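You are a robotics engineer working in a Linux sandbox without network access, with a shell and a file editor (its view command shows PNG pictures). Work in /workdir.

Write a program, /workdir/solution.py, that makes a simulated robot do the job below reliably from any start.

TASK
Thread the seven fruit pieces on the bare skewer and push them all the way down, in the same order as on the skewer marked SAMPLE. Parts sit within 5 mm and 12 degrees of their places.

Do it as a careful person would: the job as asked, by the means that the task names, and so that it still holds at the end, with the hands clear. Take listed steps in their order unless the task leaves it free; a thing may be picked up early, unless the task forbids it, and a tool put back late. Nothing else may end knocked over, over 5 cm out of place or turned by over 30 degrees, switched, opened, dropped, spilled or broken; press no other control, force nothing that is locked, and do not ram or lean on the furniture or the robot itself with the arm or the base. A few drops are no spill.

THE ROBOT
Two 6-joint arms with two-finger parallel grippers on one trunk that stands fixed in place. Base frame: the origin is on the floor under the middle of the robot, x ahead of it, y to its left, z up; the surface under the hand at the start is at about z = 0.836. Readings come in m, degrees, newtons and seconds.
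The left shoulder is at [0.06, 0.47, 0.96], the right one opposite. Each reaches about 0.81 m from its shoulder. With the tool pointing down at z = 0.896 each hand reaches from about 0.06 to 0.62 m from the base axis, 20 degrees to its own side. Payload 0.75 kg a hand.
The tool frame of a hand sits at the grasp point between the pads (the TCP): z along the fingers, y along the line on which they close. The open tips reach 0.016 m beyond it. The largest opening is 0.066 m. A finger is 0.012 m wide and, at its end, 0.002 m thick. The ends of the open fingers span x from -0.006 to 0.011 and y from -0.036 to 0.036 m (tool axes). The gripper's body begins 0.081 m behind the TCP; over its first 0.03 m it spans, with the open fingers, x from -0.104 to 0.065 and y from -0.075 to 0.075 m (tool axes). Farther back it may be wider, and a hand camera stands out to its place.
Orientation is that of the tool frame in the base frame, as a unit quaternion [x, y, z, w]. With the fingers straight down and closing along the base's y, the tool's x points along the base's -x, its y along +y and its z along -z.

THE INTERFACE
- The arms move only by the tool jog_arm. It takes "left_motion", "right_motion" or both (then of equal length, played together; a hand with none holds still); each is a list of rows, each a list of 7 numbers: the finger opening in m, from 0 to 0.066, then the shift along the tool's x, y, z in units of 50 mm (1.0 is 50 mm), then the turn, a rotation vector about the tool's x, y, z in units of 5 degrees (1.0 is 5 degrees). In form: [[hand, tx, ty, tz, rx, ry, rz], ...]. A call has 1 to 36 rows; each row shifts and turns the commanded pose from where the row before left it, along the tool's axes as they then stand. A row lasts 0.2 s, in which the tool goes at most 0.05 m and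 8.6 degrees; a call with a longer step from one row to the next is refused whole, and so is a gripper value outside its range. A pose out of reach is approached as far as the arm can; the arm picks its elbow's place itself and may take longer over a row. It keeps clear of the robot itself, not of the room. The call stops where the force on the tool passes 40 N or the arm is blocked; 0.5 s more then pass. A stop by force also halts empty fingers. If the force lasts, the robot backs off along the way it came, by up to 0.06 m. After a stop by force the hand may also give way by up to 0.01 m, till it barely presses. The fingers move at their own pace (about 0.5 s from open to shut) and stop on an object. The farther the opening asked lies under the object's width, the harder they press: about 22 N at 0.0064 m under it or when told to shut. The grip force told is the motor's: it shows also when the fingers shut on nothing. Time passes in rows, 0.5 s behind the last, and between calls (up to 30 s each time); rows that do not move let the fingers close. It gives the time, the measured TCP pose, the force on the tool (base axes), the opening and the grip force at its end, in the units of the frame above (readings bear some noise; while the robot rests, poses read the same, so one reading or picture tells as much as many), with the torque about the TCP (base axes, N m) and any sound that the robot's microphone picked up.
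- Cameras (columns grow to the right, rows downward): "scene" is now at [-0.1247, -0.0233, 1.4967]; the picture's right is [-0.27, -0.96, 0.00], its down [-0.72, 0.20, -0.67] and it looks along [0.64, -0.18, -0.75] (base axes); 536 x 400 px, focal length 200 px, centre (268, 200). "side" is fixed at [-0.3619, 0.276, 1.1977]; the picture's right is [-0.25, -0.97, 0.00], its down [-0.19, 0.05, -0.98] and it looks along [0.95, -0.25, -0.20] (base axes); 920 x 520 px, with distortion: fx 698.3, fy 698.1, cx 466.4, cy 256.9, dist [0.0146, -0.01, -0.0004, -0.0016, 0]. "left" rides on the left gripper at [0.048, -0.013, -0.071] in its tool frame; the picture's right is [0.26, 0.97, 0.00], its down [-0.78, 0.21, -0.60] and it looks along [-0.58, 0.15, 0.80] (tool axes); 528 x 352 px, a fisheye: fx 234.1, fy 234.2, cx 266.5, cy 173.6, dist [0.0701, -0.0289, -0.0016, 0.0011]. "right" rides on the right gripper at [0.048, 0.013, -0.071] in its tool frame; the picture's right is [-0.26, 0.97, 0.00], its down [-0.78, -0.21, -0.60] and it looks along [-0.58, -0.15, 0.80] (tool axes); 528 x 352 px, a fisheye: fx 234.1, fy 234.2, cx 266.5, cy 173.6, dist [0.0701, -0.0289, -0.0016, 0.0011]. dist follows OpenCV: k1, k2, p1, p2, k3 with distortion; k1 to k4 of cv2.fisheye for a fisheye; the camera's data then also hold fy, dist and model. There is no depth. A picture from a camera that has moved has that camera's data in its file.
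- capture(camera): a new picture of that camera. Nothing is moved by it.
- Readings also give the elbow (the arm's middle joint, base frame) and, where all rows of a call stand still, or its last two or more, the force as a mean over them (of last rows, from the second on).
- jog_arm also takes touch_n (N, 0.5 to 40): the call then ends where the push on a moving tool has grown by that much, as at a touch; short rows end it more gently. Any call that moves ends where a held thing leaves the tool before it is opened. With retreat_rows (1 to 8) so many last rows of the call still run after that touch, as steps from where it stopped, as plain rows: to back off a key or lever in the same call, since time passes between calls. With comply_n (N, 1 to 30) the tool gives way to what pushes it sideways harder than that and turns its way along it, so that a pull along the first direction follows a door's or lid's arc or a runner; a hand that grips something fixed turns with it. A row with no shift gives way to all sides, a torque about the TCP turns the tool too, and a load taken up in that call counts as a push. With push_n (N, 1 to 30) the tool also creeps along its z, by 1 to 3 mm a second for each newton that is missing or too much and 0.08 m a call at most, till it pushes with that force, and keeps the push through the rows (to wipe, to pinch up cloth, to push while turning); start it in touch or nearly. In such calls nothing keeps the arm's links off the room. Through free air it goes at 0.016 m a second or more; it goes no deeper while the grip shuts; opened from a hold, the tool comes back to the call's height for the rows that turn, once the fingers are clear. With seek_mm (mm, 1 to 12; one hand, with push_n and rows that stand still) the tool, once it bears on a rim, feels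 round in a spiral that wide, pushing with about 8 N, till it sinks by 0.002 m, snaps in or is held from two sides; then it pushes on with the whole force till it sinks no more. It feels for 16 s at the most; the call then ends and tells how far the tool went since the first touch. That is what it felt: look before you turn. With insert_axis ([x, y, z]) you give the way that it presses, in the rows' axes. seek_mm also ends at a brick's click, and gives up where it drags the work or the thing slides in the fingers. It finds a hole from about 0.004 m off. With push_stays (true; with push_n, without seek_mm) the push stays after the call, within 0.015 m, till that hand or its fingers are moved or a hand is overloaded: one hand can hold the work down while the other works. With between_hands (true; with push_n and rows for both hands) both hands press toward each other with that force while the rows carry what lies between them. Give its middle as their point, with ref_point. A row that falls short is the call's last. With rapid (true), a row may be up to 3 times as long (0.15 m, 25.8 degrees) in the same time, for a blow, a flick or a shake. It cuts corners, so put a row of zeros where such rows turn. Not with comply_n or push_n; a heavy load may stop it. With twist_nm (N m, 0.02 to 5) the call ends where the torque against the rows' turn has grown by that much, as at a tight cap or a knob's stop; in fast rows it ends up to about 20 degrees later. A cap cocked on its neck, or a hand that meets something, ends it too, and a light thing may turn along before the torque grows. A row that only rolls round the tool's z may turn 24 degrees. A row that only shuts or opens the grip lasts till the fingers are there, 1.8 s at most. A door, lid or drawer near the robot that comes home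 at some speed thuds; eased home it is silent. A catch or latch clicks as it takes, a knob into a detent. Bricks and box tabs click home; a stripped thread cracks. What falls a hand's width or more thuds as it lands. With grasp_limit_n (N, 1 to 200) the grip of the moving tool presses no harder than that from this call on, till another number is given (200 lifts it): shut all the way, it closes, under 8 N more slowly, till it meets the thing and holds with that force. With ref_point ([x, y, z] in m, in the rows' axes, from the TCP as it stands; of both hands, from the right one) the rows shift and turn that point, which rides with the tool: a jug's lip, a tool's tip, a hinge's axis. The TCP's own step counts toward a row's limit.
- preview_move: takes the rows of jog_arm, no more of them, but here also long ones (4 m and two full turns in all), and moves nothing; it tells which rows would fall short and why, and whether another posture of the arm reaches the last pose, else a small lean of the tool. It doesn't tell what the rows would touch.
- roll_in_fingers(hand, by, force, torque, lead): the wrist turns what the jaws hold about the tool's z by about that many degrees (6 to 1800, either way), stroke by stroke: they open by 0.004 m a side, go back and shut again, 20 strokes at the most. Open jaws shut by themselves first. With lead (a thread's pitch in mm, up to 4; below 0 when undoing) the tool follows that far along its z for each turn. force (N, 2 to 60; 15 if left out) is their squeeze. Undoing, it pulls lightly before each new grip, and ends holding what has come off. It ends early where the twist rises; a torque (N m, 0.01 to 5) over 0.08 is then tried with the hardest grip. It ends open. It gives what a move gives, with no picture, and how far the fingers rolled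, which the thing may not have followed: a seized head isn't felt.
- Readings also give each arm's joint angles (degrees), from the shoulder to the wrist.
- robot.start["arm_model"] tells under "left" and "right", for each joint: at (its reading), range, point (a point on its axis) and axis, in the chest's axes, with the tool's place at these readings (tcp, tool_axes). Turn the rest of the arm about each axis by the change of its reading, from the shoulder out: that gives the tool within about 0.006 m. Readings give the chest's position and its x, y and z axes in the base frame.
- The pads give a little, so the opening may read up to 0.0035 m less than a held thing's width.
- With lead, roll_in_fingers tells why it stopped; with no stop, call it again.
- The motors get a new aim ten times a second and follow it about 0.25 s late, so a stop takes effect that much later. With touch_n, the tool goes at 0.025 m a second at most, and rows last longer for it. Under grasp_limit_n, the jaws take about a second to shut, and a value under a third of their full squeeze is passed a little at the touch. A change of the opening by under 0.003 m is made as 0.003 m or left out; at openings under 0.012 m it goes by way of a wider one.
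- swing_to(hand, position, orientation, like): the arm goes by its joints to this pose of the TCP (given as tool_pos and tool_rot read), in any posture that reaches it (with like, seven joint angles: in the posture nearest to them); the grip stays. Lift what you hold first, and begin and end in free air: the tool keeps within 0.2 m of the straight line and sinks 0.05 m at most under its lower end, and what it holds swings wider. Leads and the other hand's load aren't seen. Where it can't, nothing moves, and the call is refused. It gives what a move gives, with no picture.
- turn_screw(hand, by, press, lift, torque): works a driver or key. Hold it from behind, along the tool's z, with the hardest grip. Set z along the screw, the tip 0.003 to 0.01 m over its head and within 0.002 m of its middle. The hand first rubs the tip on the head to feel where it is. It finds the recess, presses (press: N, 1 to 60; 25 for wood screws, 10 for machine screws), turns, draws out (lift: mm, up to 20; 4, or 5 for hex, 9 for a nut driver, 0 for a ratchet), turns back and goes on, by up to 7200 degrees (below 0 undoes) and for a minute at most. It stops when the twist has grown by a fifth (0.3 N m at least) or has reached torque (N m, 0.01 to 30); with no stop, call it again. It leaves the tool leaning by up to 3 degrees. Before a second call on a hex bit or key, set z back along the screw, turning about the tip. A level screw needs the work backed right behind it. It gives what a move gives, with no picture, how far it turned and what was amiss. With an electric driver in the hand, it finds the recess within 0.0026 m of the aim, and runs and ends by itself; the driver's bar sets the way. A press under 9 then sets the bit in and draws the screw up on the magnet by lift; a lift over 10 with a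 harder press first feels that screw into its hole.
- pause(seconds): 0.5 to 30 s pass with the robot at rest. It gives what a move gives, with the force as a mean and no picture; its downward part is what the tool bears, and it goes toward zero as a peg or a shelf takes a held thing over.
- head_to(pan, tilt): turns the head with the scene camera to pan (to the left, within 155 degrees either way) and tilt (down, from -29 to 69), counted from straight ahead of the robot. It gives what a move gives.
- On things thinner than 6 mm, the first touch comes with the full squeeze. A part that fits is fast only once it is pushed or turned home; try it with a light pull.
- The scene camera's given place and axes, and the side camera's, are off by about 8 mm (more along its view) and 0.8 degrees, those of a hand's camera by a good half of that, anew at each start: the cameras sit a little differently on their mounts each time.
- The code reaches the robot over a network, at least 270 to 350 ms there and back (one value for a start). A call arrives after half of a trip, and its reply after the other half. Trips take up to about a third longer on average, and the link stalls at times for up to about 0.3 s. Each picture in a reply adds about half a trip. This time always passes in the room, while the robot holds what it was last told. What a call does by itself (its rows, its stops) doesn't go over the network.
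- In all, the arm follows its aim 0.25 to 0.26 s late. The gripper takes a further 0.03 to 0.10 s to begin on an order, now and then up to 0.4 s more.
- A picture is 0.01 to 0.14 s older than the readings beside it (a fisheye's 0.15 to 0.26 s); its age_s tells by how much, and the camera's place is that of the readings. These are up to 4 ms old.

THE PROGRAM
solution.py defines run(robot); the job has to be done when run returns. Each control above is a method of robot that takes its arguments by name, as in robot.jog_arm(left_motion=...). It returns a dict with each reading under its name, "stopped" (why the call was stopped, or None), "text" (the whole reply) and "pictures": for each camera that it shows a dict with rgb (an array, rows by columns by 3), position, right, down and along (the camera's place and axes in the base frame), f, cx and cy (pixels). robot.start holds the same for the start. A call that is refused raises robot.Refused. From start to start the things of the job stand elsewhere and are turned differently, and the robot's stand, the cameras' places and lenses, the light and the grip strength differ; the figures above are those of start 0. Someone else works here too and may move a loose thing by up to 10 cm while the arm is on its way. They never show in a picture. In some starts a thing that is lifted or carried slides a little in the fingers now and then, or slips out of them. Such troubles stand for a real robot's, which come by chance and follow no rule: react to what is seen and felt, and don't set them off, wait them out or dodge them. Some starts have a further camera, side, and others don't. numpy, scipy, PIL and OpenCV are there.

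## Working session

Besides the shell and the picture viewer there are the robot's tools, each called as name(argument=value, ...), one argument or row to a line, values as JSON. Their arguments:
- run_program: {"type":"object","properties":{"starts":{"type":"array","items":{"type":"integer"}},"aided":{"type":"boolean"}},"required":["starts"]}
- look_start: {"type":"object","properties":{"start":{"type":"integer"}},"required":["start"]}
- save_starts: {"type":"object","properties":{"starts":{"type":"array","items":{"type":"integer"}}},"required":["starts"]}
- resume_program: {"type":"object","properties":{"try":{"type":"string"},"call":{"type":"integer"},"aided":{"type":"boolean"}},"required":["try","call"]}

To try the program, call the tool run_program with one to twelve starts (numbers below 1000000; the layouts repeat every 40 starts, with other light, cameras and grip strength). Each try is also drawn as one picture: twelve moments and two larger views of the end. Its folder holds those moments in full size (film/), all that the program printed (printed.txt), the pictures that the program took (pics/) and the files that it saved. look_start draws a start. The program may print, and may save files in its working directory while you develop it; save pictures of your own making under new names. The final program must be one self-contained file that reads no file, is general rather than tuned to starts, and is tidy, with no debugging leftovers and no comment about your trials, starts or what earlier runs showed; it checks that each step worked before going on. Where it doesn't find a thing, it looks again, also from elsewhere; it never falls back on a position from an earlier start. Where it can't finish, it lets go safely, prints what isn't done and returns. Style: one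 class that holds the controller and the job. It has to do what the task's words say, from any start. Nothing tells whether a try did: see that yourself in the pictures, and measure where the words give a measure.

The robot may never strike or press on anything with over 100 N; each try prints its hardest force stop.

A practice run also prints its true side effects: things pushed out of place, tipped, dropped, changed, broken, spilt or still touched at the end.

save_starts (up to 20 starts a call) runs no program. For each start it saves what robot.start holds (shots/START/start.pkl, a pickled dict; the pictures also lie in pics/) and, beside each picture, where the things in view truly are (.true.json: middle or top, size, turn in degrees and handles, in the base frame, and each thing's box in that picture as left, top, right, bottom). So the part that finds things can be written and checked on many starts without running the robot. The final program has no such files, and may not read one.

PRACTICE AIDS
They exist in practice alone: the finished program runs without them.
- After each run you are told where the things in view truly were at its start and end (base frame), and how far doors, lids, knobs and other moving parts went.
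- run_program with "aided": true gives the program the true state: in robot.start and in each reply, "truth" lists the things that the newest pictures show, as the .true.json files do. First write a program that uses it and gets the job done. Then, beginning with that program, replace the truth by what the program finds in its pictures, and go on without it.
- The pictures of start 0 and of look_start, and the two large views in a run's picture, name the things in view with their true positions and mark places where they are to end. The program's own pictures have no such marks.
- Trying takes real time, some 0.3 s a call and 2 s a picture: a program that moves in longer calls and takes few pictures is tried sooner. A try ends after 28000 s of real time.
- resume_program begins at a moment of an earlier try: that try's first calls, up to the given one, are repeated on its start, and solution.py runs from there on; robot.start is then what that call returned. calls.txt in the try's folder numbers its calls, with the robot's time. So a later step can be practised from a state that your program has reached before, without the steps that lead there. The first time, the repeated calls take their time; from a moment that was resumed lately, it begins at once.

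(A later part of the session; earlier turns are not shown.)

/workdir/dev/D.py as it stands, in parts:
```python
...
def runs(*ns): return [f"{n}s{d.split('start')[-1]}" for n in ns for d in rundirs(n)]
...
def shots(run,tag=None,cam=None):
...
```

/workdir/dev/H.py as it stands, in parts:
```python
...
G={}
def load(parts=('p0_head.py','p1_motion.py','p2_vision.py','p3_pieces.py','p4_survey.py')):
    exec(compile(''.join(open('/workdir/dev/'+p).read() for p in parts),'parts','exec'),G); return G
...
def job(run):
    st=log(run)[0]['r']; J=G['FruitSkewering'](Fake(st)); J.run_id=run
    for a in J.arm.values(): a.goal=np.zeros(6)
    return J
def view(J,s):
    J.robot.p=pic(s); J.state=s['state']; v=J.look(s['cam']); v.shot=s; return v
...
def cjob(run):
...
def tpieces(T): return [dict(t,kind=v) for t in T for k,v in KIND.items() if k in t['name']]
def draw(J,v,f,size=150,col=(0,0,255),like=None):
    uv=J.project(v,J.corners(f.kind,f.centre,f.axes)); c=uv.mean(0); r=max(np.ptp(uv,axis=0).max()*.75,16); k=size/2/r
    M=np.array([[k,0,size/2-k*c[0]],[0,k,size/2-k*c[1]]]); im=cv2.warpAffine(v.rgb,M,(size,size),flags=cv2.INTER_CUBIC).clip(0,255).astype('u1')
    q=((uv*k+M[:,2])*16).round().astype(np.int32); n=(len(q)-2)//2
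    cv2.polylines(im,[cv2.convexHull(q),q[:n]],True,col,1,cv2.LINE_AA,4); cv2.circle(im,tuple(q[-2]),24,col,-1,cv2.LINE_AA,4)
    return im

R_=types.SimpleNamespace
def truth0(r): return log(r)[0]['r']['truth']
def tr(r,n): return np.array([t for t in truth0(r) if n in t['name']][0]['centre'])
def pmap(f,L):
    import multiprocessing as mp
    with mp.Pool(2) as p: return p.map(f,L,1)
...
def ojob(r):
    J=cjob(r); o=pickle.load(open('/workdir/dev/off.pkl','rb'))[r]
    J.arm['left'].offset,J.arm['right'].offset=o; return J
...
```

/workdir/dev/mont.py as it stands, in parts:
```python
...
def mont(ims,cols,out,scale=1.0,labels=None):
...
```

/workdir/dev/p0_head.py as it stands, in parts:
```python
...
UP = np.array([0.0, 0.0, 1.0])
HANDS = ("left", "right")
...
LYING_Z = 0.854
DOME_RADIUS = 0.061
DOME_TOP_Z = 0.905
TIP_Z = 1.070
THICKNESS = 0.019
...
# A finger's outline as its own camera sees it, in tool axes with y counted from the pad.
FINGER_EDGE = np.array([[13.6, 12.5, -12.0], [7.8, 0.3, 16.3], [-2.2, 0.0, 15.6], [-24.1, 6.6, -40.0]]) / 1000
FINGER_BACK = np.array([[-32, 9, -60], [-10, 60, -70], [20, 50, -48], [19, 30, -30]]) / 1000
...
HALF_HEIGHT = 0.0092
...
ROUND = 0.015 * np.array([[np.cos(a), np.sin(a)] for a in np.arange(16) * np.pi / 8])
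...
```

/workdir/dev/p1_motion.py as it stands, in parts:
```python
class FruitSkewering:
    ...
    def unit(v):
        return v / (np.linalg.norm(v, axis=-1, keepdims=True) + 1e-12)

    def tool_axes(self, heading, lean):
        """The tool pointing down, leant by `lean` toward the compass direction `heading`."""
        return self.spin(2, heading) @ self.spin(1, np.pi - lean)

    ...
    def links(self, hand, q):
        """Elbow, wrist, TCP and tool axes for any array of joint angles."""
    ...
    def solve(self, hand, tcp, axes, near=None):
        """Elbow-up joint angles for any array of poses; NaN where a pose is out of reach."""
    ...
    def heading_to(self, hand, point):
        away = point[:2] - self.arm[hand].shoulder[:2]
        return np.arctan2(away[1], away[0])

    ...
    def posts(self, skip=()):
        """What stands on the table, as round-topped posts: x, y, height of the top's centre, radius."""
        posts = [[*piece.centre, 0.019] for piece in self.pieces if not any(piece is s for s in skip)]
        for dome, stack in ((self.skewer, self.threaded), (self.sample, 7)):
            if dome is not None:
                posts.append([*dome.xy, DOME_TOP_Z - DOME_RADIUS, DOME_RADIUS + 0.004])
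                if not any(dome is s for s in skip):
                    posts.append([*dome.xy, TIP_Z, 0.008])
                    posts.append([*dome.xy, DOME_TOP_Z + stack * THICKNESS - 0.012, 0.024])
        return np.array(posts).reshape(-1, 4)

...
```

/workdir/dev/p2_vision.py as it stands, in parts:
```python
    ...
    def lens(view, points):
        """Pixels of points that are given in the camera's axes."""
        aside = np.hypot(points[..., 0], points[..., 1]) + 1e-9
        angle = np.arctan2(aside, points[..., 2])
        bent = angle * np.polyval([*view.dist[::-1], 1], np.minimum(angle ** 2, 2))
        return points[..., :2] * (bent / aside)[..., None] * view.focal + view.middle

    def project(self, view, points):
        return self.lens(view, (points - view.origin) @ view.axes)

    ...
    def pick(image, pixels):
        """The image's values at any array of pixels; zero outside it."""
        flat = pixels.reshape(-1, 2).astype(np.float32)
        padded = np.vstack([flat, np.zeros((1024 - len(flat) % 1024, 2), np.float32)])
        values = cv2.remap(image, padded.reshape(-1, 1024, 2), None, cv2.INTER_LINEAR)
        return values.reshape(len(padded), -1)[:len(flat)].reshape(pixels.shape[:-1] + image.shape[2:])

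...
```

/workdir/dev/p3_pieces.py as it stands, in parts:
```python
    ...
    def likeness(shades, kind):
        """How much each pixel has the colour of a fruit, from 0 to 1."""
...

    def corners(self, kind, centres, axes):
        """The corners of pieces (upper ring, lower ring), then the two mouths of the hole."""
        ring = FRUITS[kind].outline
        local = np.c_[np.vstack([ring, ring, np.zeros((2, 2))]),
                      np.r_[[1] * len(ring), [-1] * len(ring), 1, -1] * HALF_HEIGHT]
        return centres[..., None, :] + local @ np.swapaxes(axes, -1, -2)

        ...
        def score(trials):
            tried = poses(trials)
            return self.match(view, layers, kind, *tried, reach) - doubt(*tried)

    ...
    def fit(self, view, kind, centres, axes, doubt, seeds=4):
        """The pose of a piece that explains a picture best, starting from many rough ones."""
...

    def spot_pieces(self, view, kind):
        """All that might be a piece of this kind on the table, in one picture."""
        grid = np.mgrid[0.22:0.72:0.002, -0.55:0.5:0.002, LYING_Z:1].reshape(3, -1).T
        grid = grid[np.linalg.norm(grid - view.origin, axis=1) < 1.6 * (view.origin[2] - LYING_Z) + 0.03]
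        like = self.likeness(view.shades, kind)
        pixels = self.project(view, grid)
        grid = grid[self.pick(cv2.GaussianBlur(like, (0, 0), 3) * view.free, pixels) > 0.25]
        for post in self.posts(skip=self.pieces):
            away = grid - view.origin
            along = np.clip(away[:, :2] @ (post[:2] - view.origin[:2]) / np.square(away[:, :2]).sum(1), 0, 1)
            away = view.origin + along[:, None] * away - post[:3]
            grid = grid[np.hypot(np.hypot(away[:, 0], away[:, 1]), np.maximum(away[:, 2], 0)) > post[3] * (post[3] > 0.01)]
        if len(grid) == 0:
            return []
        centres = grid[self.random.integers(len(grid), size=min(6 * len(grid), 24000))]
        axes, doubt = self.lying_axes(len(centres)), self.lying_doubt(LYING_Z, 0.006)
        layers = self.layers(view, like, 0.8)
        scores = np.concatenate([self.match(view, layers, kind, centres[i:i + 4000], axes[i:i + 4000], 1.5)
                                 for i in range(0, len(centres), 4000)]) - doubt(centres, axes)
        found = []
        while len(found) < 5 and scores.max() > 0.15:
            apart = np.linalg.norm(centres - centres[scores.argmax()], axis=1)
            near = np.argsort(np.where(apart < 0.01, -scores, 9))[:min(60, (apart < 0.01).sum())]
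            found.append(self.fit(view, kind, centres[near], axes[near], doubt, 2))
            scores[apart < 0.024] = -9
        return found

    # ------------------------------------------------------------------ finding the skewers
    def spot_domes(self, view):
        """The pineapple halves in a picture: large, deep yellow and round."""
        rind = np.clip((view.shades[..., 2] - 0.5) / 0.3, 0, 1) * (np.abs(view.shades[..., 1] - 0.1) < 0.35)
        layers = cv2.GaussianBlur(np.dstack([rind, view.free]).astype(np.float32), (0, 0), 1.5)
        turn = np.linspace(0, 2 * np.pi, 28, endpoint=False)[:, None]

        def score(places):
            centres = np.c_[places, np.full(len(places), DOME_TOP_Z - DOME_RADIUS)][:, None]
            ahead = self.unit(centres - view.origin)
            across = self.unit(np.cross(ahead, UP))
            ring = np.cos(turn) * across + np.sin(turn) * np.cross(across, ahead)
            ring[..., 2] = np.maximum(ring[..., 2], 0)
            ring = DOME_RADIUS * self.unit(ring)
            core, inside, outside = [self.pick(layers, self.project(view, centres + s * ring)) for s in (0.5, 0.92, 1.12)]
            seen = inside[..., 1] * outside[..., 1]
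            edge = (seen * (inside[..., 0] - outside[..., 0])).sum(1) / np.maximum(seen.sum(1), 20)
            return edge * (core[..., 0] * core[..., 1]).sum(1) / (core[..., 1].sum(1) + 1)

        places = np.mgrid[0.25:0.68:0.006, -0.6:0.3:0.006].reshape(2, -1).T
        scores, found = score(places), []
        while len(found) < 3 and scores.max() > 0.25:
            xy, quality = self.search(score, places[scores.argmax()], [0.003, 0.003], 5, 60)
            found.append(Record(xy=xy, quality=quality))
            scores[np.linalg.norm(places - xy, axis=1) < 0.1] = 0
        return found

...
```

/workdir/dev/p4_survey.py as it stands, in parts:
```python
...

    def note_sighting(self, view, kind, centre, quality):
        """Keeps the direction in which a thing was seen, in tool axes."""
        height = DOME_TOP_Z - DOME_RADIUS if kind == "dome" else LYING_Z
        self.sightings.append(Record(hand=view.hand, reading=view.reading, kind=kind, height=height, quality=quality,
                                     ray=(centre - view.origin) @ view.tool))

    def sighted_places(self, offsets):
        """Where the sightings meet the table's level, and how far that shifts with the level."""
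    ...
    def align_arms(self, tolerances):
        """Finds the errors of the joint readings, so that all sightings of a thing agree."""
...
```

```bash
cd /workdir/dev && python3 - <<'E'
s=open('p3_pieces.py').read()
def rep(a,b):
    global s
    assert a in s,a
    s=s.replace(a,b,1)
a=s.index('        def score(places):'); b=s.index('            seen = inside[..., 1] * outside[..., 1]\n            edge')
s=s[:a]+'''        def score(places):
            feet = np.c_[places, np.zeros(len(places))][:, None]
            ahead = self.unit(feet + DOME_Z * UP - view.origin)
            across = self.unit(np.cross(ahead, UP))
            outward = np.cos(turn) * across + np.sin(turn) * np.cross(across, ahead) - 0.2 * ahead
            level = np.hypot(outward[..., :1], outward[..., 1:2])
            radius, height = DOME_PROFILE[(level * DOME_PROFILE[:, 0] + outward[..., 2:] * DOME_PROFILE[:, 1]).argmax(-1)].T
            rim = feet + np.dstack([outward[..., :2] / level * radius.T[..., None], height.T])
            core, inside, outside = [self.pick(layers, self.project(view, rim + s * outward)) for s in (-0.03, -0.004, 0.005)]
'''+s[b:]
rep('''        places = np.mgrid[0.25:0.68:0.006, -0.6:0.3:0.006].reshape(2, -1).T
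''','''        places = np.mgrid[0.25:0.68:0.006, -0.6:0.3:0.006].reshape(2, -1).T
''')
rep('''            found.append(Record(xy=xy, quality=quality))''','''            found.append(Record(kind="dome", centre=np.r_[xy, DOME_Z], quality=quality))''')
a=s.index('    def spot_pieces'); b=s.index('        for post in self.posts(skip=self.pieces)')
s=s[:a]+'''    def hole_depth(self, view, mouths):
        """How much darker than a pale, even face all round it each place is."""
        ring = self.pick(view.shades, self.project(view, mouths[:, None] + 0.55 * np.c_[ROUND, 0 * ROUND[:, 0]][::2]))
        darkest = self.pick(cv2.erode(view.shades[..., 0], np.ones((2, 2))), self.project(view, mouths))
        pale = (np.abs(ring[..., 1] - 0.03).max(1) < 0.2) & (ring[..., 2].mean(1) < 0.55) & (ring[..., 0].min(1) > 4.5)
        return pale * (ring[..., 0].min(1) - darkest - 0.5 * np.ptp(ring[..., 0], axis=1))

    def spot_pieces(self, view, kind):
        """All that might be a piece of this kind on the table, in one picture."""
        grid = np.mgrid[0.22:self.far_x + 0.03:0.0015, -0.55:0.5:0.0015, LYING_Z:1].reshape(3, -1).T
        grid = grid[np.linalg.norm(grid - view.origin, axis=1) < 1.9 * (view.origin[2] - LYING_Z) + 0.03]
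        grid = grid[self.pick(cv2.erode(view.free, np.ones((9, 9))), self.project(view, grid)) > 0.9]
        like = self.likeness(view.shades, kind)
        if kind == "banana":
            grid = grid[self.hole_depth(view, grid + HALF_HEIGHT * UP) > 0.06]
            grid = np.repeat(grid, 6, 0) + self.random.normal(0, [0.0025, 0.0025, 0], (6 * len(grid), 3))
        else:
            grid = grid[self.pick(cv2.GaussianBlur(like, (0, 0), 3), self.project(view, grid)) > 0.25]
'''+s[b:]
rep("size=min(6 * len(grid), 24000))","size=min(5 * len(grid), 24000))")
rep("while len(found) < 5 and scores.max() > 0.15:","while len(found) < 5 and scores.max() > 0.1:")
open('p3_pieces.py','w').write(s)
s=open('p0_head.py').read()
rep('''DOME_RADIUS = 0.061
DOME_TOP_Z = 0.905
''','''DOME_Z = 0.870
DOME_TOP_Z = 0.905
DOME_PROFILE = np.array([[61, 842], [59, 868], [56, 880], [48, 890], [41, 898], [24, 905]]) / 1000
''')
open('p0_head.py','w').write(s)
s=open('p1_motion.py').read()
rep("posts.append([*dome.xy, DOME_TOP_Z - DOME_RADIUS, DOME_RADIUS + 0.004])","posts.append([*dome.centre[:2], 0.848, 0.065])")
s=s.replace("*dome.xy","*dome.centre[:2]")
open('p1_motion.py','w').write(s)
s=open('p4_survey.py').read()
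rep('''    def note_sighting(self, view, kind, centre, quality):''','''    def note_sighting(self, view, thing):''')
rep('''        height = DOME_TOP_Z - DOME_RADIUS if kind == "dome" else LYING_Z
        self.sightings.append(Record(hand=view.hand, reading=view.reading, kind=kind, height=height, quality=quality,
                                     ray=(centre - view.origin) @ view.tool))''','''        self.sightings.append(Record(hand=view.hand, reading=view.reading, kind=thing.kind, quality=thing.quality,
                                     height=DOME_Z if thing.kind == "dome" else LYING_Z,
                                     ray=(thing.centre - view.origin) @ view.tool))''')
open('p4_survey.py','w').write(s)
E
cat > t_b2.py <<'E'
from H import *
def f(r):
    J=ojob(r); J.margin=0; J.far_x=tr(r,'board')[0]+.16; J.skewer=R_(centre=tr(r,'bare')); J.sample=R_(centre=tr(r,'sample')); b=[np.array(t['centre']) for t in tpieces(truth0(r)) if t['kind']=='banana'][0]; T=[];F=[];D=[]
    for s in shots(r):
        v=view(J,s); got=J.spot_pieces(v,'banana'); ok=[p for p in got if np.linalg.norm(p.centre-b)<.012]
        if J.pick(v.free,J.project(v,b))>.9 and np.linalg.norm(b-v.origin)<.36: T.append(max([p.quality for p in ok],default=0))
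        F+=[(p.quality,draw(J,v,p,96)) for p in got if np.linalg.norm(p.centre-b)>.012]
        D+=[(d.quality,min(np.linalg.norm((d.centre-tr(r,n))[:2]) for n in('bare','sample'))*1000) for d in J.spot_domes(v)]
    D=np.array(D); print(r,np.round(T,2),len(F),np.round(sorted([a[0] for a in F])[::-1][:6],2),'domes',len(D),np.percentile(D[:,1],[50,80,100]).round(1),np.percentile(D[:,0],[10,50,90]).round(2)); return F
F=sum(pmap(f,runs(18)),[]); F.sort(key=lambda a:-a[0]); mont([a[1] for a in F[:32]],16,'/workdir/v.png',1,[f"{a[0]:.2f}" for a in F[:32]])
E
python3 t_b2.py
```

```text
18s18 [0.9  0.92 0.92] 75 [1.19 1.19 1.15 1.07 1.07 1.05] domes 22 [2.6 3.9 8.7] [0.31 0.57 0.77]
18s29 [0.   0.86 0.73 0.85 0.  ] 62 [1.02 0.98 0.95 0.93 0.93 0.93] domes 23 [2.7 4.9 5.5] [0.3  0.58 0.73]
18s32 [0.   0.   0.   0.   0.   0.48 0.65 0.   0.   0.49] 79 [1.01 0.94 0.94 0.94 0.91 0.89] domes 16 [ 3.8  8.9 13.1] [0.3  0.4  0.56]
18s5 [0.59 1.01 0.72 0.   0.94 1.07 0.82 0.   0.96] 58 [1.   0.94 0.89 0.88 0.76 0.75] domes 26 [ 2.3  6.3 24.4] [0.35 0.56 0.73]
18s19 [0.66 0.   0.   0.   0.46] 65 [1.02 0.92 0.91 0.87 0.86 0.85] domes 22 [2.4 3.3 7.1] [0.33 0.47 0.6 ]
18s25 [0.83 0.87 0.83 0.99 0.81 0.8  0.79] 70 [0.89 0.69 0.69 0.67 0.63 0.6 ] domes 25 [ 2.4  5.2 13.2] [0.33 0.56 0.76]
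18s38 [0.7  0.68 0.84 0.76 0.89] 76 [0.97 0.97 0.97 0.95 0.92 0.91] domes 20 [ 3.7  6.3 14.4] [0.29 0.41 0.61]
18s7 [0.53 0.   0.   0.   0.64] 74 [1.   1.   0.96 0.95 0.91 0.91] domes 21 [ 3.6  5.  14. ] [0.34 0.52 0.69]
```

View /workdir/v.png

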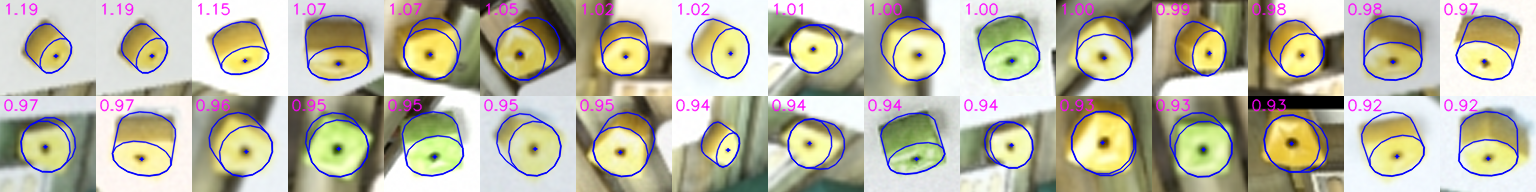

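```bash
cd /workdir/dev && cat > t_c.py <<'E'
from H import *
def f(r):
    J=ojob(r); O=[]
    for s in shots(r):
        v=view(J,s)
        for p in tpieces(truth0(r)):
            c=np.array(p['centre'])
            if J.pick(cv2.erode(v.free,np.ones((19,19))),J.project(v,c))>.9 and np.linalg.norm(c-v.origin)<.36:
                P=c+J.random.uniform(-1,1,(200,3))*[.008,.008,.007]; sh=J.pick(v.shades,J.project(v,P)); b=sh[:,2]
                O.append((p['kind'],*np.median(sh,0),*np.percentile(b,[75,90]),*np.percentile(sh[:,1],[25,75])))
    return O
O=sum(pmap(f,runs(18)),[]); im=np.full((420,620,3),255,'u1')
for k,col in zip(G['FRUITS'],((0,0,255),(0,160,0),(0,160,255),(255,0,0))):
    A=np.array([o[1:] for o in O if o[0]==k]); print(k,len(A)); print(np.percentile(A,[0,3,10,50,90,97,100],axis=0).T.round(2)[[0,1,2,3,5]])
E
python3 t_c.py
```

```text
watermelon 79
[[4.34 4.54 4.64 4.9  5.1  5.18 5.29]
 [0.37 0.51 0.62 0.8  0.94 0.97 1.01]
 [0.14 0.23 0.28 0.4  0.5  0.55 0.59]
 [0.2  0.31 0.35 0.47 0.57 0.61 0.64]
 [0.   0.27 0.42 0.67 0.86 0.92 0.97]]
honeydew 44
[[ 4.9   4.98  5.03  5.2   5.42  5.51  5.53]
 [-0.26 -0.23 -0.21 -0.17 -0.05 -0.02 -0.01]
 [ 0.06  0.1   0.2   0.4   0.49  0.5   0.51]
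 [ 0.1   0.15  0.28  0.47  0.53  0.54  0.56]
 [-0.27 -0.26 -0.23 -0.19 -0.12 -0.05 -0.04]]
pineapple 117
[[ 4.51  4.7   4.84  5.11  5.36  5.42  5.47]
 [-0.03 -0.01  0.03  0.12  0.17  0.19  0.2 ]
 [ 0.19  0.31  0.46  0.81  1.02  1.08  1.14]
 [ 0.34  0.47  0.56  0.93  1.12  1.19  1.26]
 [-0.03 -0.03  0.    0.1   0.16  0.17  0.18]]
banana 47
[[ 5.15  5.22  5.28  5.45  5.54  5.57  5.57]
 [-0.03 -0.03 -0.    0.03  0.05  0.06  0.06]
 [-0.06 -0.06  0.02  0.16  0.24  0.26  0.27]
 [-0.04  0.    0.06  0.21  0.28  0.29  0.3 ]
 [-0.04 -0.03 -0.01  0.01  0.05  0.05  0.06]]
```

```bash
cd /workdir/dev && python3 - <<'E'
s=open('p3_pieces.py').read()
def rep(a,b):
    global s
    assert a in s,a
    s=s.replace(a,b,1)
rep('''    def corners(self, kind''','''    def identify(self, view, centre):
        """The kind of fruit whose colour a place has, going by its most colourful pixels."""
        pixels = self.project(view, centre + self.random.uniform(-0.007, 0.007, (150, 3)))
        shades = self.pick(view.shades, pixels)[self.pick(view.free, pixels) > 0.9]
        shades = shades[shades[:, 0] > 3.9]
        if len(shades) < 30:
            return None
        light, red, yellow = np.median(shades[np.argsort(np.hypot(*shades[:, 1:].T))[len(shades) // 2:]], 0)
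        if red > 0.15 + 0.3 * yellow:
            return "watermelon"
        if red < -0.04 - 0.1 * yellow and yellow > 0.08:
            return "honeydew"
        return "pineapple" if yellow > np.interp(light, [4.8, 5.45], [0.62, 0.33]) else "banana"

    def corners(self, kind''')
rep('''            apart = np.linalg.norm(centres - centres[scores.argmax()], axis=1)
            near = np.argsort(np.where(apart < 0.01, -scores, 9))[:min(60, (apart < 0.01).sum())]
            found.append(self.fit(view, kind, centres[near], axes[near], doubt, 2))
            scores[apart < 0.024] = -9
        return found
''','''            seed = centres[scores.argmax()]
            apart = np.linalg.norm(centres - seed, axis=1)
            if self.identify(view, seed) == kind:
                near = np.argsort(np.where(apart < 0.01, -scores, 9))[:min(60, (apart < 0.01).sum())]
                found.append(self.fit(view, kind, centres[near], axes[near], doubt, 2))
            scores[apart < 0.024] = -9
        return [piece for piece in found if self.identify(view, piece.centre) == kind]
''')
open('p3_pieces.py','w').write(s)
E
cat > t_b2.py <<'E'
from H import *
def f(r):
    J=ojob(r); J.margin=0; J.far_x=tr(r,'board')[0]+.16; J.skewer=R_(centre=tr(r,'bare')); J.sample=R_(centre=tr(r,'sample')); P=tpieces(truth0(r)); T={k:[] for k in G['FRUITS']};F=[]
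    for s in shots(r):
        v=view(J,s)
        for d in J.spot_domes(v): J.note_sighting(v,d)
        for k in G['FRUITS']:
            got=J.spot_pieces(v,k); C=[np.array(p['centre']) for p in P if p['kind']==k]
            for p in got: J.note_sighting(v,p); J.sightings[-1].tag=s['tag']
            for b in C:
                if J.pick(cv2.erode(v.free,np.ones((15,15))),J.project(v,b))>.9 and np.linalg.norm(b-v.origin)<.36: T[k].append(max([p.quality for p in got if np.linalg.norm(p.centre-b)<.014],default=0))
            F+=[(p.quality,draw(J,v,p,96),k) for p in got if min(np.linalg.norm(p.centre-b) for b in C)>.014]
    print(r,'ban',np.round(T['banana'],2),*[f"{k[:3]} {np.mean(np.array(t)>.7):.2f}" for k,t in T.items()],'false',sum(a[0]>.45 for a in F)); return F,J.sightings
O=pmap(f,runs(18)); pickle.dump(dict(zip(runs(18),[o[1] for o in O])),open('s1.pkl','wb')); F=sum([o[0] for o in O],[]); F.sort(key=lambda a:-a[0]); F=F[:96:2]; mont([a[1] for a in F],16,'/workdir/v.png',1,[f"{a[0]:.2f}{a[2][:3]}" for a in F])
E
time python3 t_b2.py
```

```text
18s19 ban [0.66 0.   0.36 0.46] wat 1.00 hon 0.80 pin 0.73 ban 0.00 false 99
18s25 ban [0.83 0.87 0.83 0.99 0.81 0.8  0.79] wat 0.80 hon 0.67 pin 0.85 ban 1.00 false 131
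18s38 ban [0.7  0.68 0.83 0.76 0.9 ] wat 1.00 hon 0.83 pin 0.65 ban 0.60 false 129
18s5 ban [0.59 1.01 0.72 0.   0.94 1.07 0.82 0.   0.96] wat 1.00 hon 0.83 pin 0.77 ban 0.67 false 119
18s18 ban [0.9  0.92 0.93] wat 0.78 hon 1.00 pin 0.88 ban 1.00 false 139
18s29 ban [0.86 0.73 0.85 0.  ] wat 0.75 hon 1.00 pin 0.65 ban 0.75 false 126
18s32 ban [0.   0.49 0.   0.   0.   0.48 0.65 0.   0.   0.49] wat 1.00 hon 0.17 pin 0.71 ban 0.00 false 123
18s7 ban [0.37 0.37 0.45 0.6  0.64] wat 0.88 hon 1.00 pin 0.92 ban 0.00 false 114
real	1m39.062s
user	3m12.421s
sys	0m2.840s
```

View /workdir/v.png

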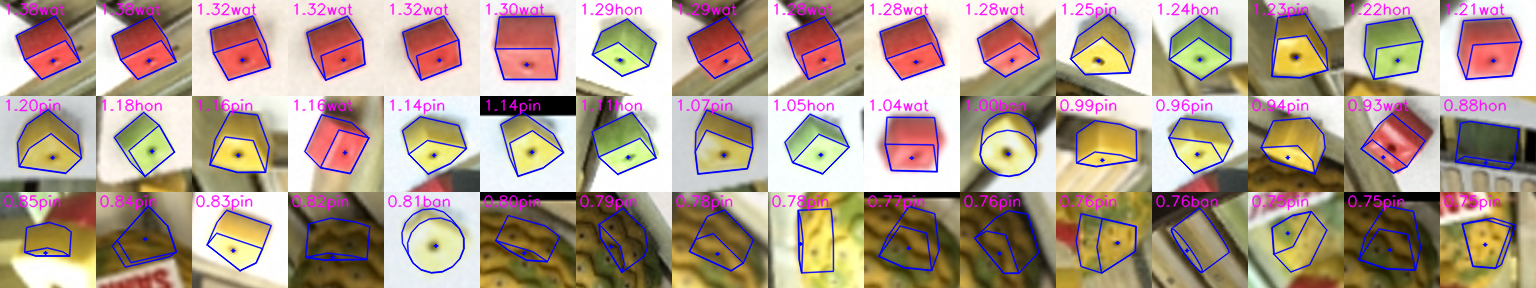

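```bash
cd /workdir/dev && cat >> p4_survey.py <<'E'

    def gather(self, kind, radius, floor, since=0):
        """The things of a kind that the sightings agree on, the surest first."""
        places, slopes = self.sighted_places([self.arm[hand].offset for hand in HANDS])
        weights = np.array([(seen.kind == kind) * max(seen.quality - floor, 0) for seen in self.sightings])
        weights[:since] = 0
        near = np.linalg.norm(places[:, None] - places, axis=-1) < radius
        things = []
        while weights.any():
            best = ((near @ weights) * (weights > 0)).argmax()
            share = near[best] * weights
            place, slope = share @ places / share.sum(), share @ slopes / share.sum()
            rise = -(share[:, None] * (places - place) * (slopes - slope)).sum()
            rise /= (share[:, None] * np.square(slopes - slope)).sum() + 0.1
            centre = np.r_[place + rise * slope, self.sightings[best].height + rise]
            things.append(Record(kind=kind, centre=centre, quality=share.sum(), tries=0))
            weights[np.linalg.norm(places - place, axis=1) < 2 * radius] = 0
        return things
E
cat > t_s2.py <<'E'
from H import *
from scipy.optimize import least_squares
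A=pickle.load(open('s1.pkl','rb')); OFF={}
for r,S in A.items():
    J=cjob(r); J.sightings=[s for s in S if s.quality>(.4 if s.kind=='dome' else .85)]; T=tpieces(truth0(r))+[dict(kind='dome',centre=np.r_[tr(r,n)[:2],.87]) for n in('bare','sample')]
    def errs(off):
        P,sl=J.sighted_places(off); return np.array([min((P[i]+sl[i]*(t['centre'][2]-s.height)-t['centre'][:2] for t in T if t['kind']==s.kind),key=np.linalg.norm) for i,s in enumerate(J.sightings)])
    e0=errs(np.zeros((2,6))); J.align_arms([.03,.02,.012,.007,.004,.003]); off=np.array([J.arm[h].offset for h in('left','right')]); e=errs(off); d=np.array([s.kind=='dome' for s in J.sightings])
    w=np.where(d,.3,1)[:,None]; o=least_squares(lambda x:np.r_[(errs(x.reshape(2,6))*w).ravel()*1000,x*20],off.ravel(),loss='cauchy',f_scale=1.5,x_scale=.01).x.reshape(2,6); OFF[r]=o
    n=lambda e:np.percentile(np.linalg.norm(e,axis=1)*1000,[50,80]).round(1)
    print(r,(~d).sum(),d.sum(),'raw',n(e0[~d]),'cal',n(e[~d]),'domes',n(e[d]),'oracle',n(errs(o)[~d]),n(errs(o)[d]),'diff',np.degrees(off-o).round(1).ravel())
    J.sightings=S; out=''
    for k in G['FRUITS']:
        out+=f' |{k[:3]} '
        for t in J.gather(k,.012,.35 if k=='banana' else .65)[:sum(p['kind']==k for p in T)+2]:
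            e=min((t.centre-p['centre'] for p in T if p['kind']==k),key=np.linalg.norm); out+=f"{t.quality:.1f}"+(f"({e[2]*1000:.0f}) " if np.linalg.norm(e)<.02 else 'X ')
    print('   ',out)
pickle.dump(OFF,open('off.pkl','wb'))
E
python3 t_s2.py
```

```text
18s18 72 17 raw [19.8 28.2] cal [ 7.6 10.4] domes [ 8.9 11.8] oracle [1.8 3.1] [3.7 4.9] diff [ 0.9 -0.1  0.1  0.1  0.1 -0.  -0.   0.4 -0.5 -0.1 -0.3 -0.2]
     |wat 11.0(-1) 8.5(-0) 0.1X  |hon 7.2(-3) 0.3X 0.1X  |pin 5.9(-2) 5.3(-3) 2.8(1) 0.2X 0.2X  |ban 2.1(5) 0.5X 0.4X 
18s19 54 14 raw [14.2 19.1] cal [3.8 4.9] domes [2.7 3.8] oracle [1.2 1.8] [2.1 2.8] diff [-0.2 -0.5  0.5 -0.  -0.1 -0.1  0.4 -0.2  0.1 -0.1  0.1  0.1]
     |wat 11.9(3) 8.3(2)  |hon 2.1(1) 0.0X  |pin 2.0(-1) 1.2(1) 1.1(-0) 0.2X 0.1X  |ban 1.0(0) 0.5X 0.2X 
18s25 85 19 raw [10.4 19.6] cal [5.9 7.5] domes [ 7.8 10.3] oracle [1.5 3.3] [2.7 4.4] diff [-0.3 -0.1  0.6 -0.  -0.4 -0.1  0.1  0.1  0.2  0.1  0.1  0.3]
     |wat 19.9(-4) 6.0(-2) 0.0X  |hon 10.1(-3) 0.1X 0.0X  |pin 3.7(-2) 2.8(-5) 2.7(-1) 0.2X 0.2X  |ban 5.5(-4) 0.4X 0.3X 
18s29 75 18 raw [13.9 23.4] cal [11.  13.8] domes [12.3 14.7] oracle [1.3 2.9] [2.2 3.5] diff [-0.9  0.1  0.3  0.  -0.1 -0.2  0.3 -0.2  0.8  0.2  0.2  0.9]
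     |wat 14.0(-3) 8.1(-1) 0.0X 0.0X  |hon 6.4(-2) 0.0X 0.0X  |pin 6.1(-3) 4.8(-3) 2.5(-0) 0.2X 0.2X  |ban 4.9(-3) 0.4X 0.4X 
18s32 25 9 raw [11.9 27.6] cal [3.9 5.7] domes [7.2 8.9] oracle [1.5 3. ] [3.9 4.9] diff [-0.4  0.1 -0.2 -0.   0.6  0.1  0.5  0.2 -0.2 -0.1  0.1  0.3]
     |wat 4.8(2) 2.7(2) 0.0X  |hon 0.8(-3) 0.1X  |pin 2.5(2) 1.1(4) 0.4X 0.3(6) 0.2X  |ban 0.8(2) 0.6X 0.4X 
18s38 49 11 raw [21.  43.8] cal [10.4 13.3] domes [14.4 15.2] oracle [1.8 5. ] [3.  4.7] diff [-1.1  0.7 -0.8  0.2  0.2 -0.3 -0.1 -1.5  1.8  0.4  0.1  1.1]
     |wat 5.8(-2) 5.7(0)  |hon 2.7(-1) 0.0X 0.0X  |pin 3.9(-2) 2.3(-1) 2.1(-1) 0.3X 0.2X  |ban 1.6(-1) 0.7X 0.5X 
18s5 72 21 raw [12.5 18.6] cal [7.4 9.8] domes [7.  8.4] oracle [1.4 2. ] [2.1 4.4] diff [-0.6  1.  -1.1  0.1  0.3 -0.1 -0.3 -0.4  1.   0.1 -0.1  0.4]
     |wat 17.2(-3) 6.0(-1) 0.1X  |hon 9.6(-3) 0.2X 0.1X  |pin 4.5(-2) 3.1(-2) 2.9(-3) 0.5X 0.3X  |ban 6.8(-3) 0.6X 0.4X 
18s7 70 16 raw [14.4 26.7] cal [ 8.5 11.5] domes [12.5 14.2] oracle [1.2 2.9] [3.  5.4] diff [-0.8  0.3  0.   0.1 -0.  -0.1 -0.  -0.   0.3  0.6  0.6  0.8]
     |wat 16.0(-4) 11.8(-3) 0.1X  |hon 3.0(-4) 0.2X 0.1X  |pin 3.3(-2) 2.7(-4) 1.4(-4) 0.2X 0.1X  |ban 1.3X 1.2(-3) 0.6X 
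```

```bash
cd /workdir/dev && cat > t_s3.py <<'E'
from H import *
from scipy.optimize import least_squares
A=pickle.load(open('s1.pkl','rb')); rad=np.radians; H=('left','right')
def rays(J,S,x):
    O=np.zeros((len(S),3));D=O.copy()
    for k,h in enumerate(H):
        i=[n for n,s in enumerate(S) if s.hand==h]; _,_,p,R=J.links(h,np.array([S[n].reading for n in i])+x[6*k:6*k+6])
        O[i]=p+R@(J.arm[h].eye+x[18+3*k:21+3*k]); D[i]=np.einsum('pij,pj->pi',R,Rot.from_rotvec(x[12+3*k:15+3*k]).apply(J.unit(np.array([S[n].ray for n in i]))))
    return O,D
def ev(J,r,x,o):
    out=[]
    for k,h,P,lean in((0,'left',tr(r,'board')+[0,.05,.012],35),(1,'right',tr(r,'board')+[-.05,-.07,.012],40),(0,'left',tr(r,'bare')*[1,1,0]+[0,0,1.07],52),(1,'right',tr(r,'bare')*[1,1,0]+[0,0,1.08],40)):
        R=J.tool_axes(J.heading_to(h,P),rad(lean)); off=np.array([0,0,.13 if lean==52 else .012]); q=J.solve(h,P-R@off,R)
        a=J.links(h,q+x[6*k:6*k+6]);b=J.links(h,q+o[6*k:6*k+6]); d=a[2]+a[3]@off-b[2]-b[3]@off; out.append(np.r_[d*1000,np.degrees(np.linalg.norm(Rot.from_matrix(a[3]@b[3].T).as_rotvec()[:2]))])
    return np.r_[out[0][2:],out[1][2:],out[2][2:],out[3][2:],np.linalg.norm(out[0][:2]-out[1][:2]),np.linalg.norm(out[2][:2]-out[3][:2])]
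def f(r):
    J=cjob(r); S=[s for s in A[r] if s.quality>(.4 if s.kind=='dome' else .85)]; J.sightings=S; T=tpieces(truth0(r))+[dict(kind='dome',centre=np.r_[tr(r,n)[:2],.87]) for n in('bare','sample')]
    J.align_arms([.03,.02,.012,.007,.004,.003]); x0=np.r_[np.concatenate([J.arm[h].offset for h in H]),np.zeros(12)]; X=np.array([t['centre'] for t in T])
    P,_=J.sighted_places(x0[:12].reshape(2,6)); idx=np.array([min(range(9),key=lambda j:np.linalg.norm(P[i]-X[j,:2])+(T[j]['kind']!=s.kind)) for i,s in enumerate(S)]); keep=np.linalg.norm(P-X[idx,:2],axis=1)<.03
    S=[s for s,k in zip(S,keep) if k]; idx=idx[keep]; w=np.where(idx>6,.4,1)[:,None]
    def ba(free,er,ep,sig=1.):
        pr=np.r_[np.tile(G['READING_ERRORS'],2),[er]*6,[ep]*6]
        def res(y):
            O,D=rays(J,S,y[:24]); L=X+y[24:].reshape(9,3); e=(np.cross(J.unit(L[idx]-O),D)*250*w/sig).ravel(); e=np.sign(e)*np.sqrt(2.25*np.log1p(e*e/2.25))
            return np.r_[e,y[:24]/pr,((L[:,2]-np.r_[[.854]*7,.87,.87])/.004 if free else y[24:]/.0004)]
        return least_squares(res,np.r_[x0,np.zeros(27)],x_scale=.01).x[:24]
    o=ba(0,.008,.001); print(r,'oracle eye rot',np.degrees(o[12:18]).round(2),'pos',(o[18:]*1000).round(1))
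    return [ev(J,r,x,o) for x in(np.zeros(24),x0,ba(1,1e-5,1e-6),ba(1,1e-5,1e-6,2),ba(1,.008,.001),ba(1,.008,.001,2))]
E=np.array(pmap(f,runs(18))); print('Lgrasp z,tilt  Rgrasp z,tilt  Lwatch z,tilt  Rtip z,tilt  relxy board, tip')
for n,e in zip(('raw','pairs','ba','ba2','ba+eye','ba+eye2'),E.transpose(1,0,2)): print(n.ljust(8),'mean',e.mean(0).round(1),'max',np.abs(e).max(0).round(1))
E
python3 t_s3.py
```

```text
18s18 oracle eye rot [ 0.75 -0.03 -0.07 -0.32  0.2  -0.02] pos [-0.5  0.4  0.5  0.9  0.4 -0.6]
18s29 oracle eye rot [ 0.32 -0.14 -0.19 -0.63  0.    0.11] pos [ 0.3  0.5 -0.  -0.6 -0.6  0. ]
18s5 oracle eye rot [ 0.53  0.28 -0.03 -0.41  0.07 -0.1 ] pos [ 0.7  0.1 -0.3  0.1  0.6 -0.1]
18s19 oracle eye rot [ 0.29 -0.18  0.09 -0.24 -0.14 -0.04] pos [-0.5 -0.2  0.1 -0.   0.1  0. ]
18s25 oracle eye rot [ 0.28 -0.14 -0.14 -0.56  0.03  0.05] pos [ 0.3  1.1  0.  -0.  -0.  -0. ]
18s32 oracle eye rot [ 0.02 -0.21  0.12 -0.16 -0.12  0.14] pos [-0.  -0.4 -0.4  0.1 -0.3 -0.2]
18s38 oracle eye rot [ 0.49  0.01  0.16 -0.69 -0.09 -0.03] pos [ 0.6 -0.4 -0.4 -1.1 -0.3 -0.5]
18s7 oracle eye rot [ 0.24 -0.07  0.13 -0.7   0.18 -0.06] pos [-0.1 -0.4  0.2  0.   0.6 -0.9]
Lgrasp z,tilt  Rgrasp z,tilt  Lwatch z,tilt  Rtip z,tilt  relxy board, tip
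raw      mean [ 1.2  2.7  0.8  2.6  1.8  3.4  0.6  2.9 10.   4.6] max [ 4.   4.3 10.8  5.9  7.1  5.9  9.   6.5 14.6  8.4]
pairs    mean [-1.4  0.2 -0.1  0.7 -1.8  0.3 -1.2  0.8  4.5  6.7] max [ 3.5  0.3  3.   1.4  4.2  0.4  3.7  1.4  7.2 11. ]
ba       mean [1.1 0.3 2.8 0.6 1.5 0.3 1.4 0.6 3.  3.6] max [3.1 0.4 4.4 1.  3.9 0.4 3.2 1.  4.9 8.7]
ba2      mean [0.6 0.2 1.9 0.5 1.  0.3 0.8 0.6 3.4 4.2] max [2.7 0.3 3.5 1.  3.4 0.4 2.6 1.  4.9 8.7]
ba+eye   mean [0.7 0.2 0.7 0.3 1.  0.3 0.2 0.3 2.  2.6] max [2.3 0.3 2.3 0.9 2.8 0.4 1.9 1.  3.8 6.9]
ba+eye2  mean [0.4 0.2 0.6 0.4 0.6 0.2 0.1 0.4 2.5 3. ] max [2.1 0.3 2.2 0.9 2.5 0.4 1.8 1.  5.  7.2]
```

```bash
cd /workdir/dev && cat > t_fm.py <<'E'
from H import *
from scipy.optimize import least_squares
J=job('18s5'); v=view(J,shots('18s5',cam='right')[0]); E0=G['FINGER_EDGE'].copy(); e0=G['EYE']['right']; A0=J.arm['right'].eye_axes
cal=pickle.load(open('cal.pkl','rb'))
for h in('left','right'):
    C=[c for k,c in cal.items() if k[1]==h]; print(h,np.mean([c[0]-G['EYE'][h] for c in C],0)*1000,np.std([c[0] for c in C],0)*1000,*[f([np.degrees(Rot.from_matrix(c[1]@job('18s5').arm[h].eye_axes.T).as_rotvec()) for c in C],0) for f in(np.mean,np.std)])
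def pts(E):
    sh=[np.linspace(.1,.9,n)[:,None] for n in(10,6,14)]; e=np.vstack([E[i]+s*(E[i+1]-E[i]) for i,s in enumerate(sh)]); return (e+[0,.033,0])*np.array([[1,1,1],[1,-1,1]])[:,None]
p0=J.lens(v,(pts(E0)-e0)@A0); al=J.unit(np.concatenate([np.gradient(p,axis=1) for p in np.split(p0,[10,16],1)],1)); nn=al[...,::-1]*[-1,1]
A1=Rot.from_rotvec(np.radians([-.45,0,0])).as_matrix()@A0
def res(x):
    p=J.lens(v,(pts(E0+x[:12].reshape(4,3))-e0-x[12:])@A1); return np.r_[((p-p0)*nn).sum(-1).ravel(),x[:12]*np.repeat([100,1000,1000,60],3),x[12:]*[600,100,600]]
o=least_squares(res,np.zeros(15),x_scale=.001); print(np.abs(o.fun[:60]).max(),o.fun[:60].std(),((E0+o.x[:12].reshape(4,3))*1000).round(1).tolist(),o.x[12:]*1000)
E
python3 t_fm.py
```

```text
left [ 0.18  -2.489 -0.571] [2.702 3.343 3.113] [-0.864 -0.026 -0.541] [0.242 0.211 0.344]
right [-1.359  1.559  0.471] [4.243 2.467 4.011] [ 0.535 -0.216  0.51 ] [0.274 0.142 0.209]
0.20618223246417555 0.07238520260749019 [[15.1, 8.8, -13.0], [7.8, 0.3, 16.3], [-2.2, -0.0, 15.6], [-21.3, 5.0, -41.1]] [-0.016 -0.739 -0.107]
```

```bash
cd /workdir/dev && cat >> t_fm.py <<'E'
for rot in([.68,-.12,.52],[.68,-.12,0]):
    Ac=Rot.from_rotvec(np.radians([.68,-.12,.52])).as_matrix()@A0; ec=e0+np.array([-.6,2.,0])/1000; p0=J.lens(v,(pts(E0)-ec)@Ac); A1=Rot.from_rotvec(-np.radians(rot)).as_matrix()@Ac
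    def res(x):
        p=J.lens(v,(pts(E0+x[:12].reshape(4,3))-e0-x[12:])@A1); return np.r_[((p-p0)*nn).sum(-1).ravel(),x[:12]*np.repeat([60,1000,1000,40],3),x[12:]*[300,100,300]]
    o=least_squares(res,np.zeros(15),x_scale=.001); print(np.abs(o.fun[:60]).max(),o.fun[:60].std(),((E0+o.x[:12].reshape(4,3))*1000).round(1).tolist(),o.x[12:]*1000)
E
python3 t_fm.py | tail -2; sed -n 1,200p fingerba.py | head -50
```

```text
0.19126626849650874 0.07130487348768376 [[13.0, 13.8, -11.5], [7.9, 0.3, 16.3], [-2.2, 0.0, 15.7], [-22.4, 5.5, -41.0]] [-0.548  0.401 -0.36 ]
0.3150767066080189 0.11156228318374213 [[15.6, 7.5, -13.4], [7.8, 0.3, 16.3], [-2.1, -0.0, 15.6], [-20.4, 4.5, -41.4]] [-0.7    0.897 -0.416]
from D import *
from lib0 import Cam, rv
from scipy.spatial.transform import Rotation as Rot
from scipy.optimize import least_squares
from scipy.ndimage import map_coordinates
def mount(s,c):
    st=s['state']; R=Rot.from_quat(st[c+'_tool_rot']).as_matrix(); p=np.array(st[c+'_tool_pos']); m=s['meta']
    return R.T@(m['position']-p), R.T@np.array([m['right'],m['down'],m['along']]).T
data=[];cams=[]
for r in ['15s5']+runs(16):
    for c in ('left','right'):
        A=shots(r,cam=c); S=[s for s in A if s['state'][c+'_grip_width']>0.065]
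        if not S: continue
        M=np.max([cv2.GaussianBlur(rgb(s).mean(2),(0,0),0.8) for s in S],0)
        ms=[mount(s,c) for s in S]; p=np.mean([m[0] for m in ms],0); R=np.mean([m[1] for m in ms],0)
        print(r,c,(p*1000).round(2),(np.std([m[0] for m in ms],0)*1000).round(2),R[:,2].round(4))
        cam=Cam(pic(S[0])); cam.p=p; u,_,v=np.linalg.svd(R); cam.R=u@v; cams.append(cam); data.append((len(cams)-1,0.066,M))
        for s in A:
            if s['state'][c+'_grip_width']<0.06: data.append((len(cams)-1,s['state'][c+'_grip_width'],cv2.GaussianBlur(rgb(s).mean(2),(0,0),0.8)))
G=np.array([[.010,.018,-.012],[.004,.001,.016],[-.003,0,.016],[-.010,.003,-.04]])
def outline(G,w,cam,x,side,segs=(0,1,2)):
    P=(G+[0,w/2,0])*[1,side,1]; out=[]
    for i in segs:
        t=np.linspace(.15,.85,(10,5,14)[i])[:,None]; X=P[i]+(P[i+1]-P[i])*t
        f=lambda X:cam.projc((X-cam.p-x[:3])@cam.R@rv(x[3:]))
        uv=f(X); d=f(X+1e-3*(P[i+1]-P[i]))-uv; d/=np.linalg.norm(d,axis=1)[:,None]
        out.append((uv,np.c_[d[:,1],-d[:,0]]*-side))
    return np.vstack([o[0] for o in out]),np.vstack([o[1] for o in out])
X=np.zeros((len(cams),6))
for it,rng in enumerate((22,14,8,5,3,3,3)):
    obs=[]
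    for k,w,M in data:
        for side in (1,-1):
            segs=(0,1,2) if w>0.01 else (0,)
            uv,n=outline(G,w,cams[k],X[k],side,segs); s=np.arange(-rng,rng+.01,.1)
            Q=uv[:,None]+n[:,None]*s[:,None]; g=lambda Q:map_coordinates(M,[Q[...,1],Q[...,0]],order=1)
            a,b=g(Q+n[:,None]),g(Q-n[:,None]); e=(a-b)*(g(Q-3*n[:,None])<75); wt=np.maximum(e-.7*e.max(1,keepdims=True),0)+1e-9
            best=(wt*s).sum(1)/wt.sum(1); obs.append((k,w,side,segs,uv+n*best[:,None],n,e.max(1)>20))
    def res(v):
        G_=v[:12].reshape(4,3); X_=v[12:].reshape(-1,6); r=[]
        for k,w,side,segs,q,n,ok in obs:
            uv,n=outline(G_,w,cams[k],X_[k],side,segs); r.append(((uv-q)*n).sum(1)*ok/0.5)
        return np.r_[np.concatenate(r),(X_/[.003,.003,.003,.006,.006,.006]).ravel(),(G_[0,2]+.012)/1e-4,(G_[3,2]+.04)/1e-4,((G_[1,2]+G_[2,2])/2-.016)/1e-3,(G_-G).ravel()/.01]
    o=least_squares(res,np.r_[G.ravel(),X.ravel()],loss='soft_l1',x_scale=1e-3,max_nfev=12); G=o.x[:12].reshape(4,3); X=o.x[12:].reshape(-1,6)
    print(it,np.median(np.abs(o.fun[:-90]))*.5,(G*1000).round(2).tolist())
print(np.c_[X[:,:3]*1000,np.degrees(X[:,3:])].round(2))
ims=[]
for k,w,M in [data[i] for i in (0,1,2,3,4,9)]:
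    im=cv2.resize(np.dstack([M]*3).astype('u1')[90:290,130:400],None,fx=2,fy=2)
    for side in (1,-1):
```

```bash
cd /workdir/dev && sed -i 's/^FINGER_EDGE = .*/FINGER_EDGE = np.array([[13.0, 13.8, -11.5], [7.9, 0.3, 16.3], [-2.2, 0.0, 15.7], [-22.4, 5.5, -41.0]]) \/ 1000/' p0_head.py && rm cal.pkl && python3 -c "
from H import *
for r in runs(18): cjob(r)" && python3 t_b2.py >/dev/null && python3 t_s2.py | grep oracle | cut -c1-110 && python3 t_s3.py
```

```text
18s18 65 17 raw [20.  29.3] cal [4.5 6.6] domes [7.  7.8] oracle [1.2 1.9] [2.1 3.7] diff [ 0.5 -0.1  0.2 -0. 
18s19 51 14 raw [12.8 19.4] cal [2.6 4.1] domes [2.2 2.7] oracle [1.  1.6] [1.8 2.4] diff [-0.1 -0.4  0.4 -0. 
18s25 90 19 raw [ 9.3 17.2] cal [4.2 5.5] domes [4.7 8.4] oracle [0.9 1.9] [1.8 2.8] diff [-0.   0.1  0.3 -0. 
18s29 75 18 raw [15.5 23.6] cal [4.8 7.5] domes [4.7 6.2] oracle [1.  2.2] [1.9 2.9] diff [-0.4 -0.   0.3  0. 
18s32 24 9 raw [11.5 24.4] cal [ 6.  10.5] domes [13.4 17.2] oracle [1.6 2. ] [1.9 4.8] diff [-1.1  0.5 -0.7  
18s38 47 11 raw [19.8 40.3] cal [ 9.6 12.1] domes [13.6 14.7] oracle [1.6 3.2] [2.4 4.2] diff [-1.   0.4 -0.5 
18s5 73 21 raw [14.  17.8] cal [5.6 7.6] domes [3.5 5.8] oracle [0.8 1.2] [1.3 3.5] diff [-0.1  0.7 -0.7  0.1 
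18s7 66 16 raw [15.4 28.5] cal [3.7 5.3] domes [5.7 8.2] oracle [1.1 1.9] [2.9 4.1] diff [-0.1  0.2  0.1  0.1 
18s19 oracle eye rot [ 0.04 -0.25  0.04  0.04 -0.25 -0.06] pos [-0.5  0.   0.   0.1  0.2 -0.1]
18s25 oracle eye rot [ 0.04 -0.19 -0.07 -0.11 -0.07  0.04] pos [ 0.   0.8 -0.4 -0.2  0.   0.2]
18s32 oracle eye rot [-0.29 -0.3   0.08  0.3  -0.17  0.15] pos [-0.  -0.2 -0.3 -0.  -0.3 -0. ]
18s5 oracle eye rot [ 0.13  0.11 -0.02  0.07 -0.09 -0.12] pos [ 0.5  0.1 -0.2  0.2  0.8  0. ]
18s18 oracle eye rot [ 0.07  0.03 -0.01  0.04 -0.08  0.02] pos [-0.4 -0.1  0.8  1.   0.2 -0.6]
18s29 oracle eye rot [-0.11 -0.07 -0.15 -0.22 -0.11  0.1 ] pos [ 0.3  0.2  0.1 -0.8 -0.5  0.3]
18s38 oracle eye rot [ 0.05 -0.01  0.18 -0.32 -0.2  -0.06] pos [ 0.3 -0.5 -0.3 -1.3 -0.  -0.2]
18s7 oracle eye rot [-0.14 -0.19  0.1  -0.22  0.02 -0.05] pos [-0.1 -0.3  0.1 -0.2  0.5 -0.6]
Lgrasp z,tilt  Rgrasp z,tilt  Lwatch z,tilt  Rtip z,tilt  relxy board, tip
raw      mean [ 1.1  2.6  1.2  2.6  1.6  3.4  0.9  2.9 10.   4.3] max [ 3.5  4.6 10.6  6.2  6.6  5.9  8.8  6.8 15.3  7.7]
pairs    mean [-0.7  0.2 -1.3  0.6 -0.8  0.2 -1.5  0.6  3.1  4.2] max [ 2.1  0.4  3.3  1.8  2.7  0.6  2.8  1.9  9.1 12. ]
ba       mean [0.8 0.2 0.9 0.4 1.1 0.2 0.4 0.4 1.9 2.6] max [2.7 0.3 2.8 0.7 3.2 0.4 2.3 0.7 3.1 5.3]
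ba2      mean [0.7 0.2 0.7 0.3 1.  0.2 0.3 0.3 1.9 2.4] max [2.6 0.3 2.5 0.6 3.2 0.4 2.  0.7 3.3 5. ]
ba+eye   mean [0.7 0.2 0.5 0.3 1.  0.2 0.1 0.3 1.9 2.6] max [1.7 0.3 1.6 0.7 2.2 0.4 1.2 0.8 3.6 5.5]
ba+eye2  mean [ 0.6  0.2  0.3  0.3  0.8  0.2 -0.   0.3  2.   2.5] max [1.9 0.3 1.7 0.6 2.2 0.3 1.6 0.7 4.  5.3]
```

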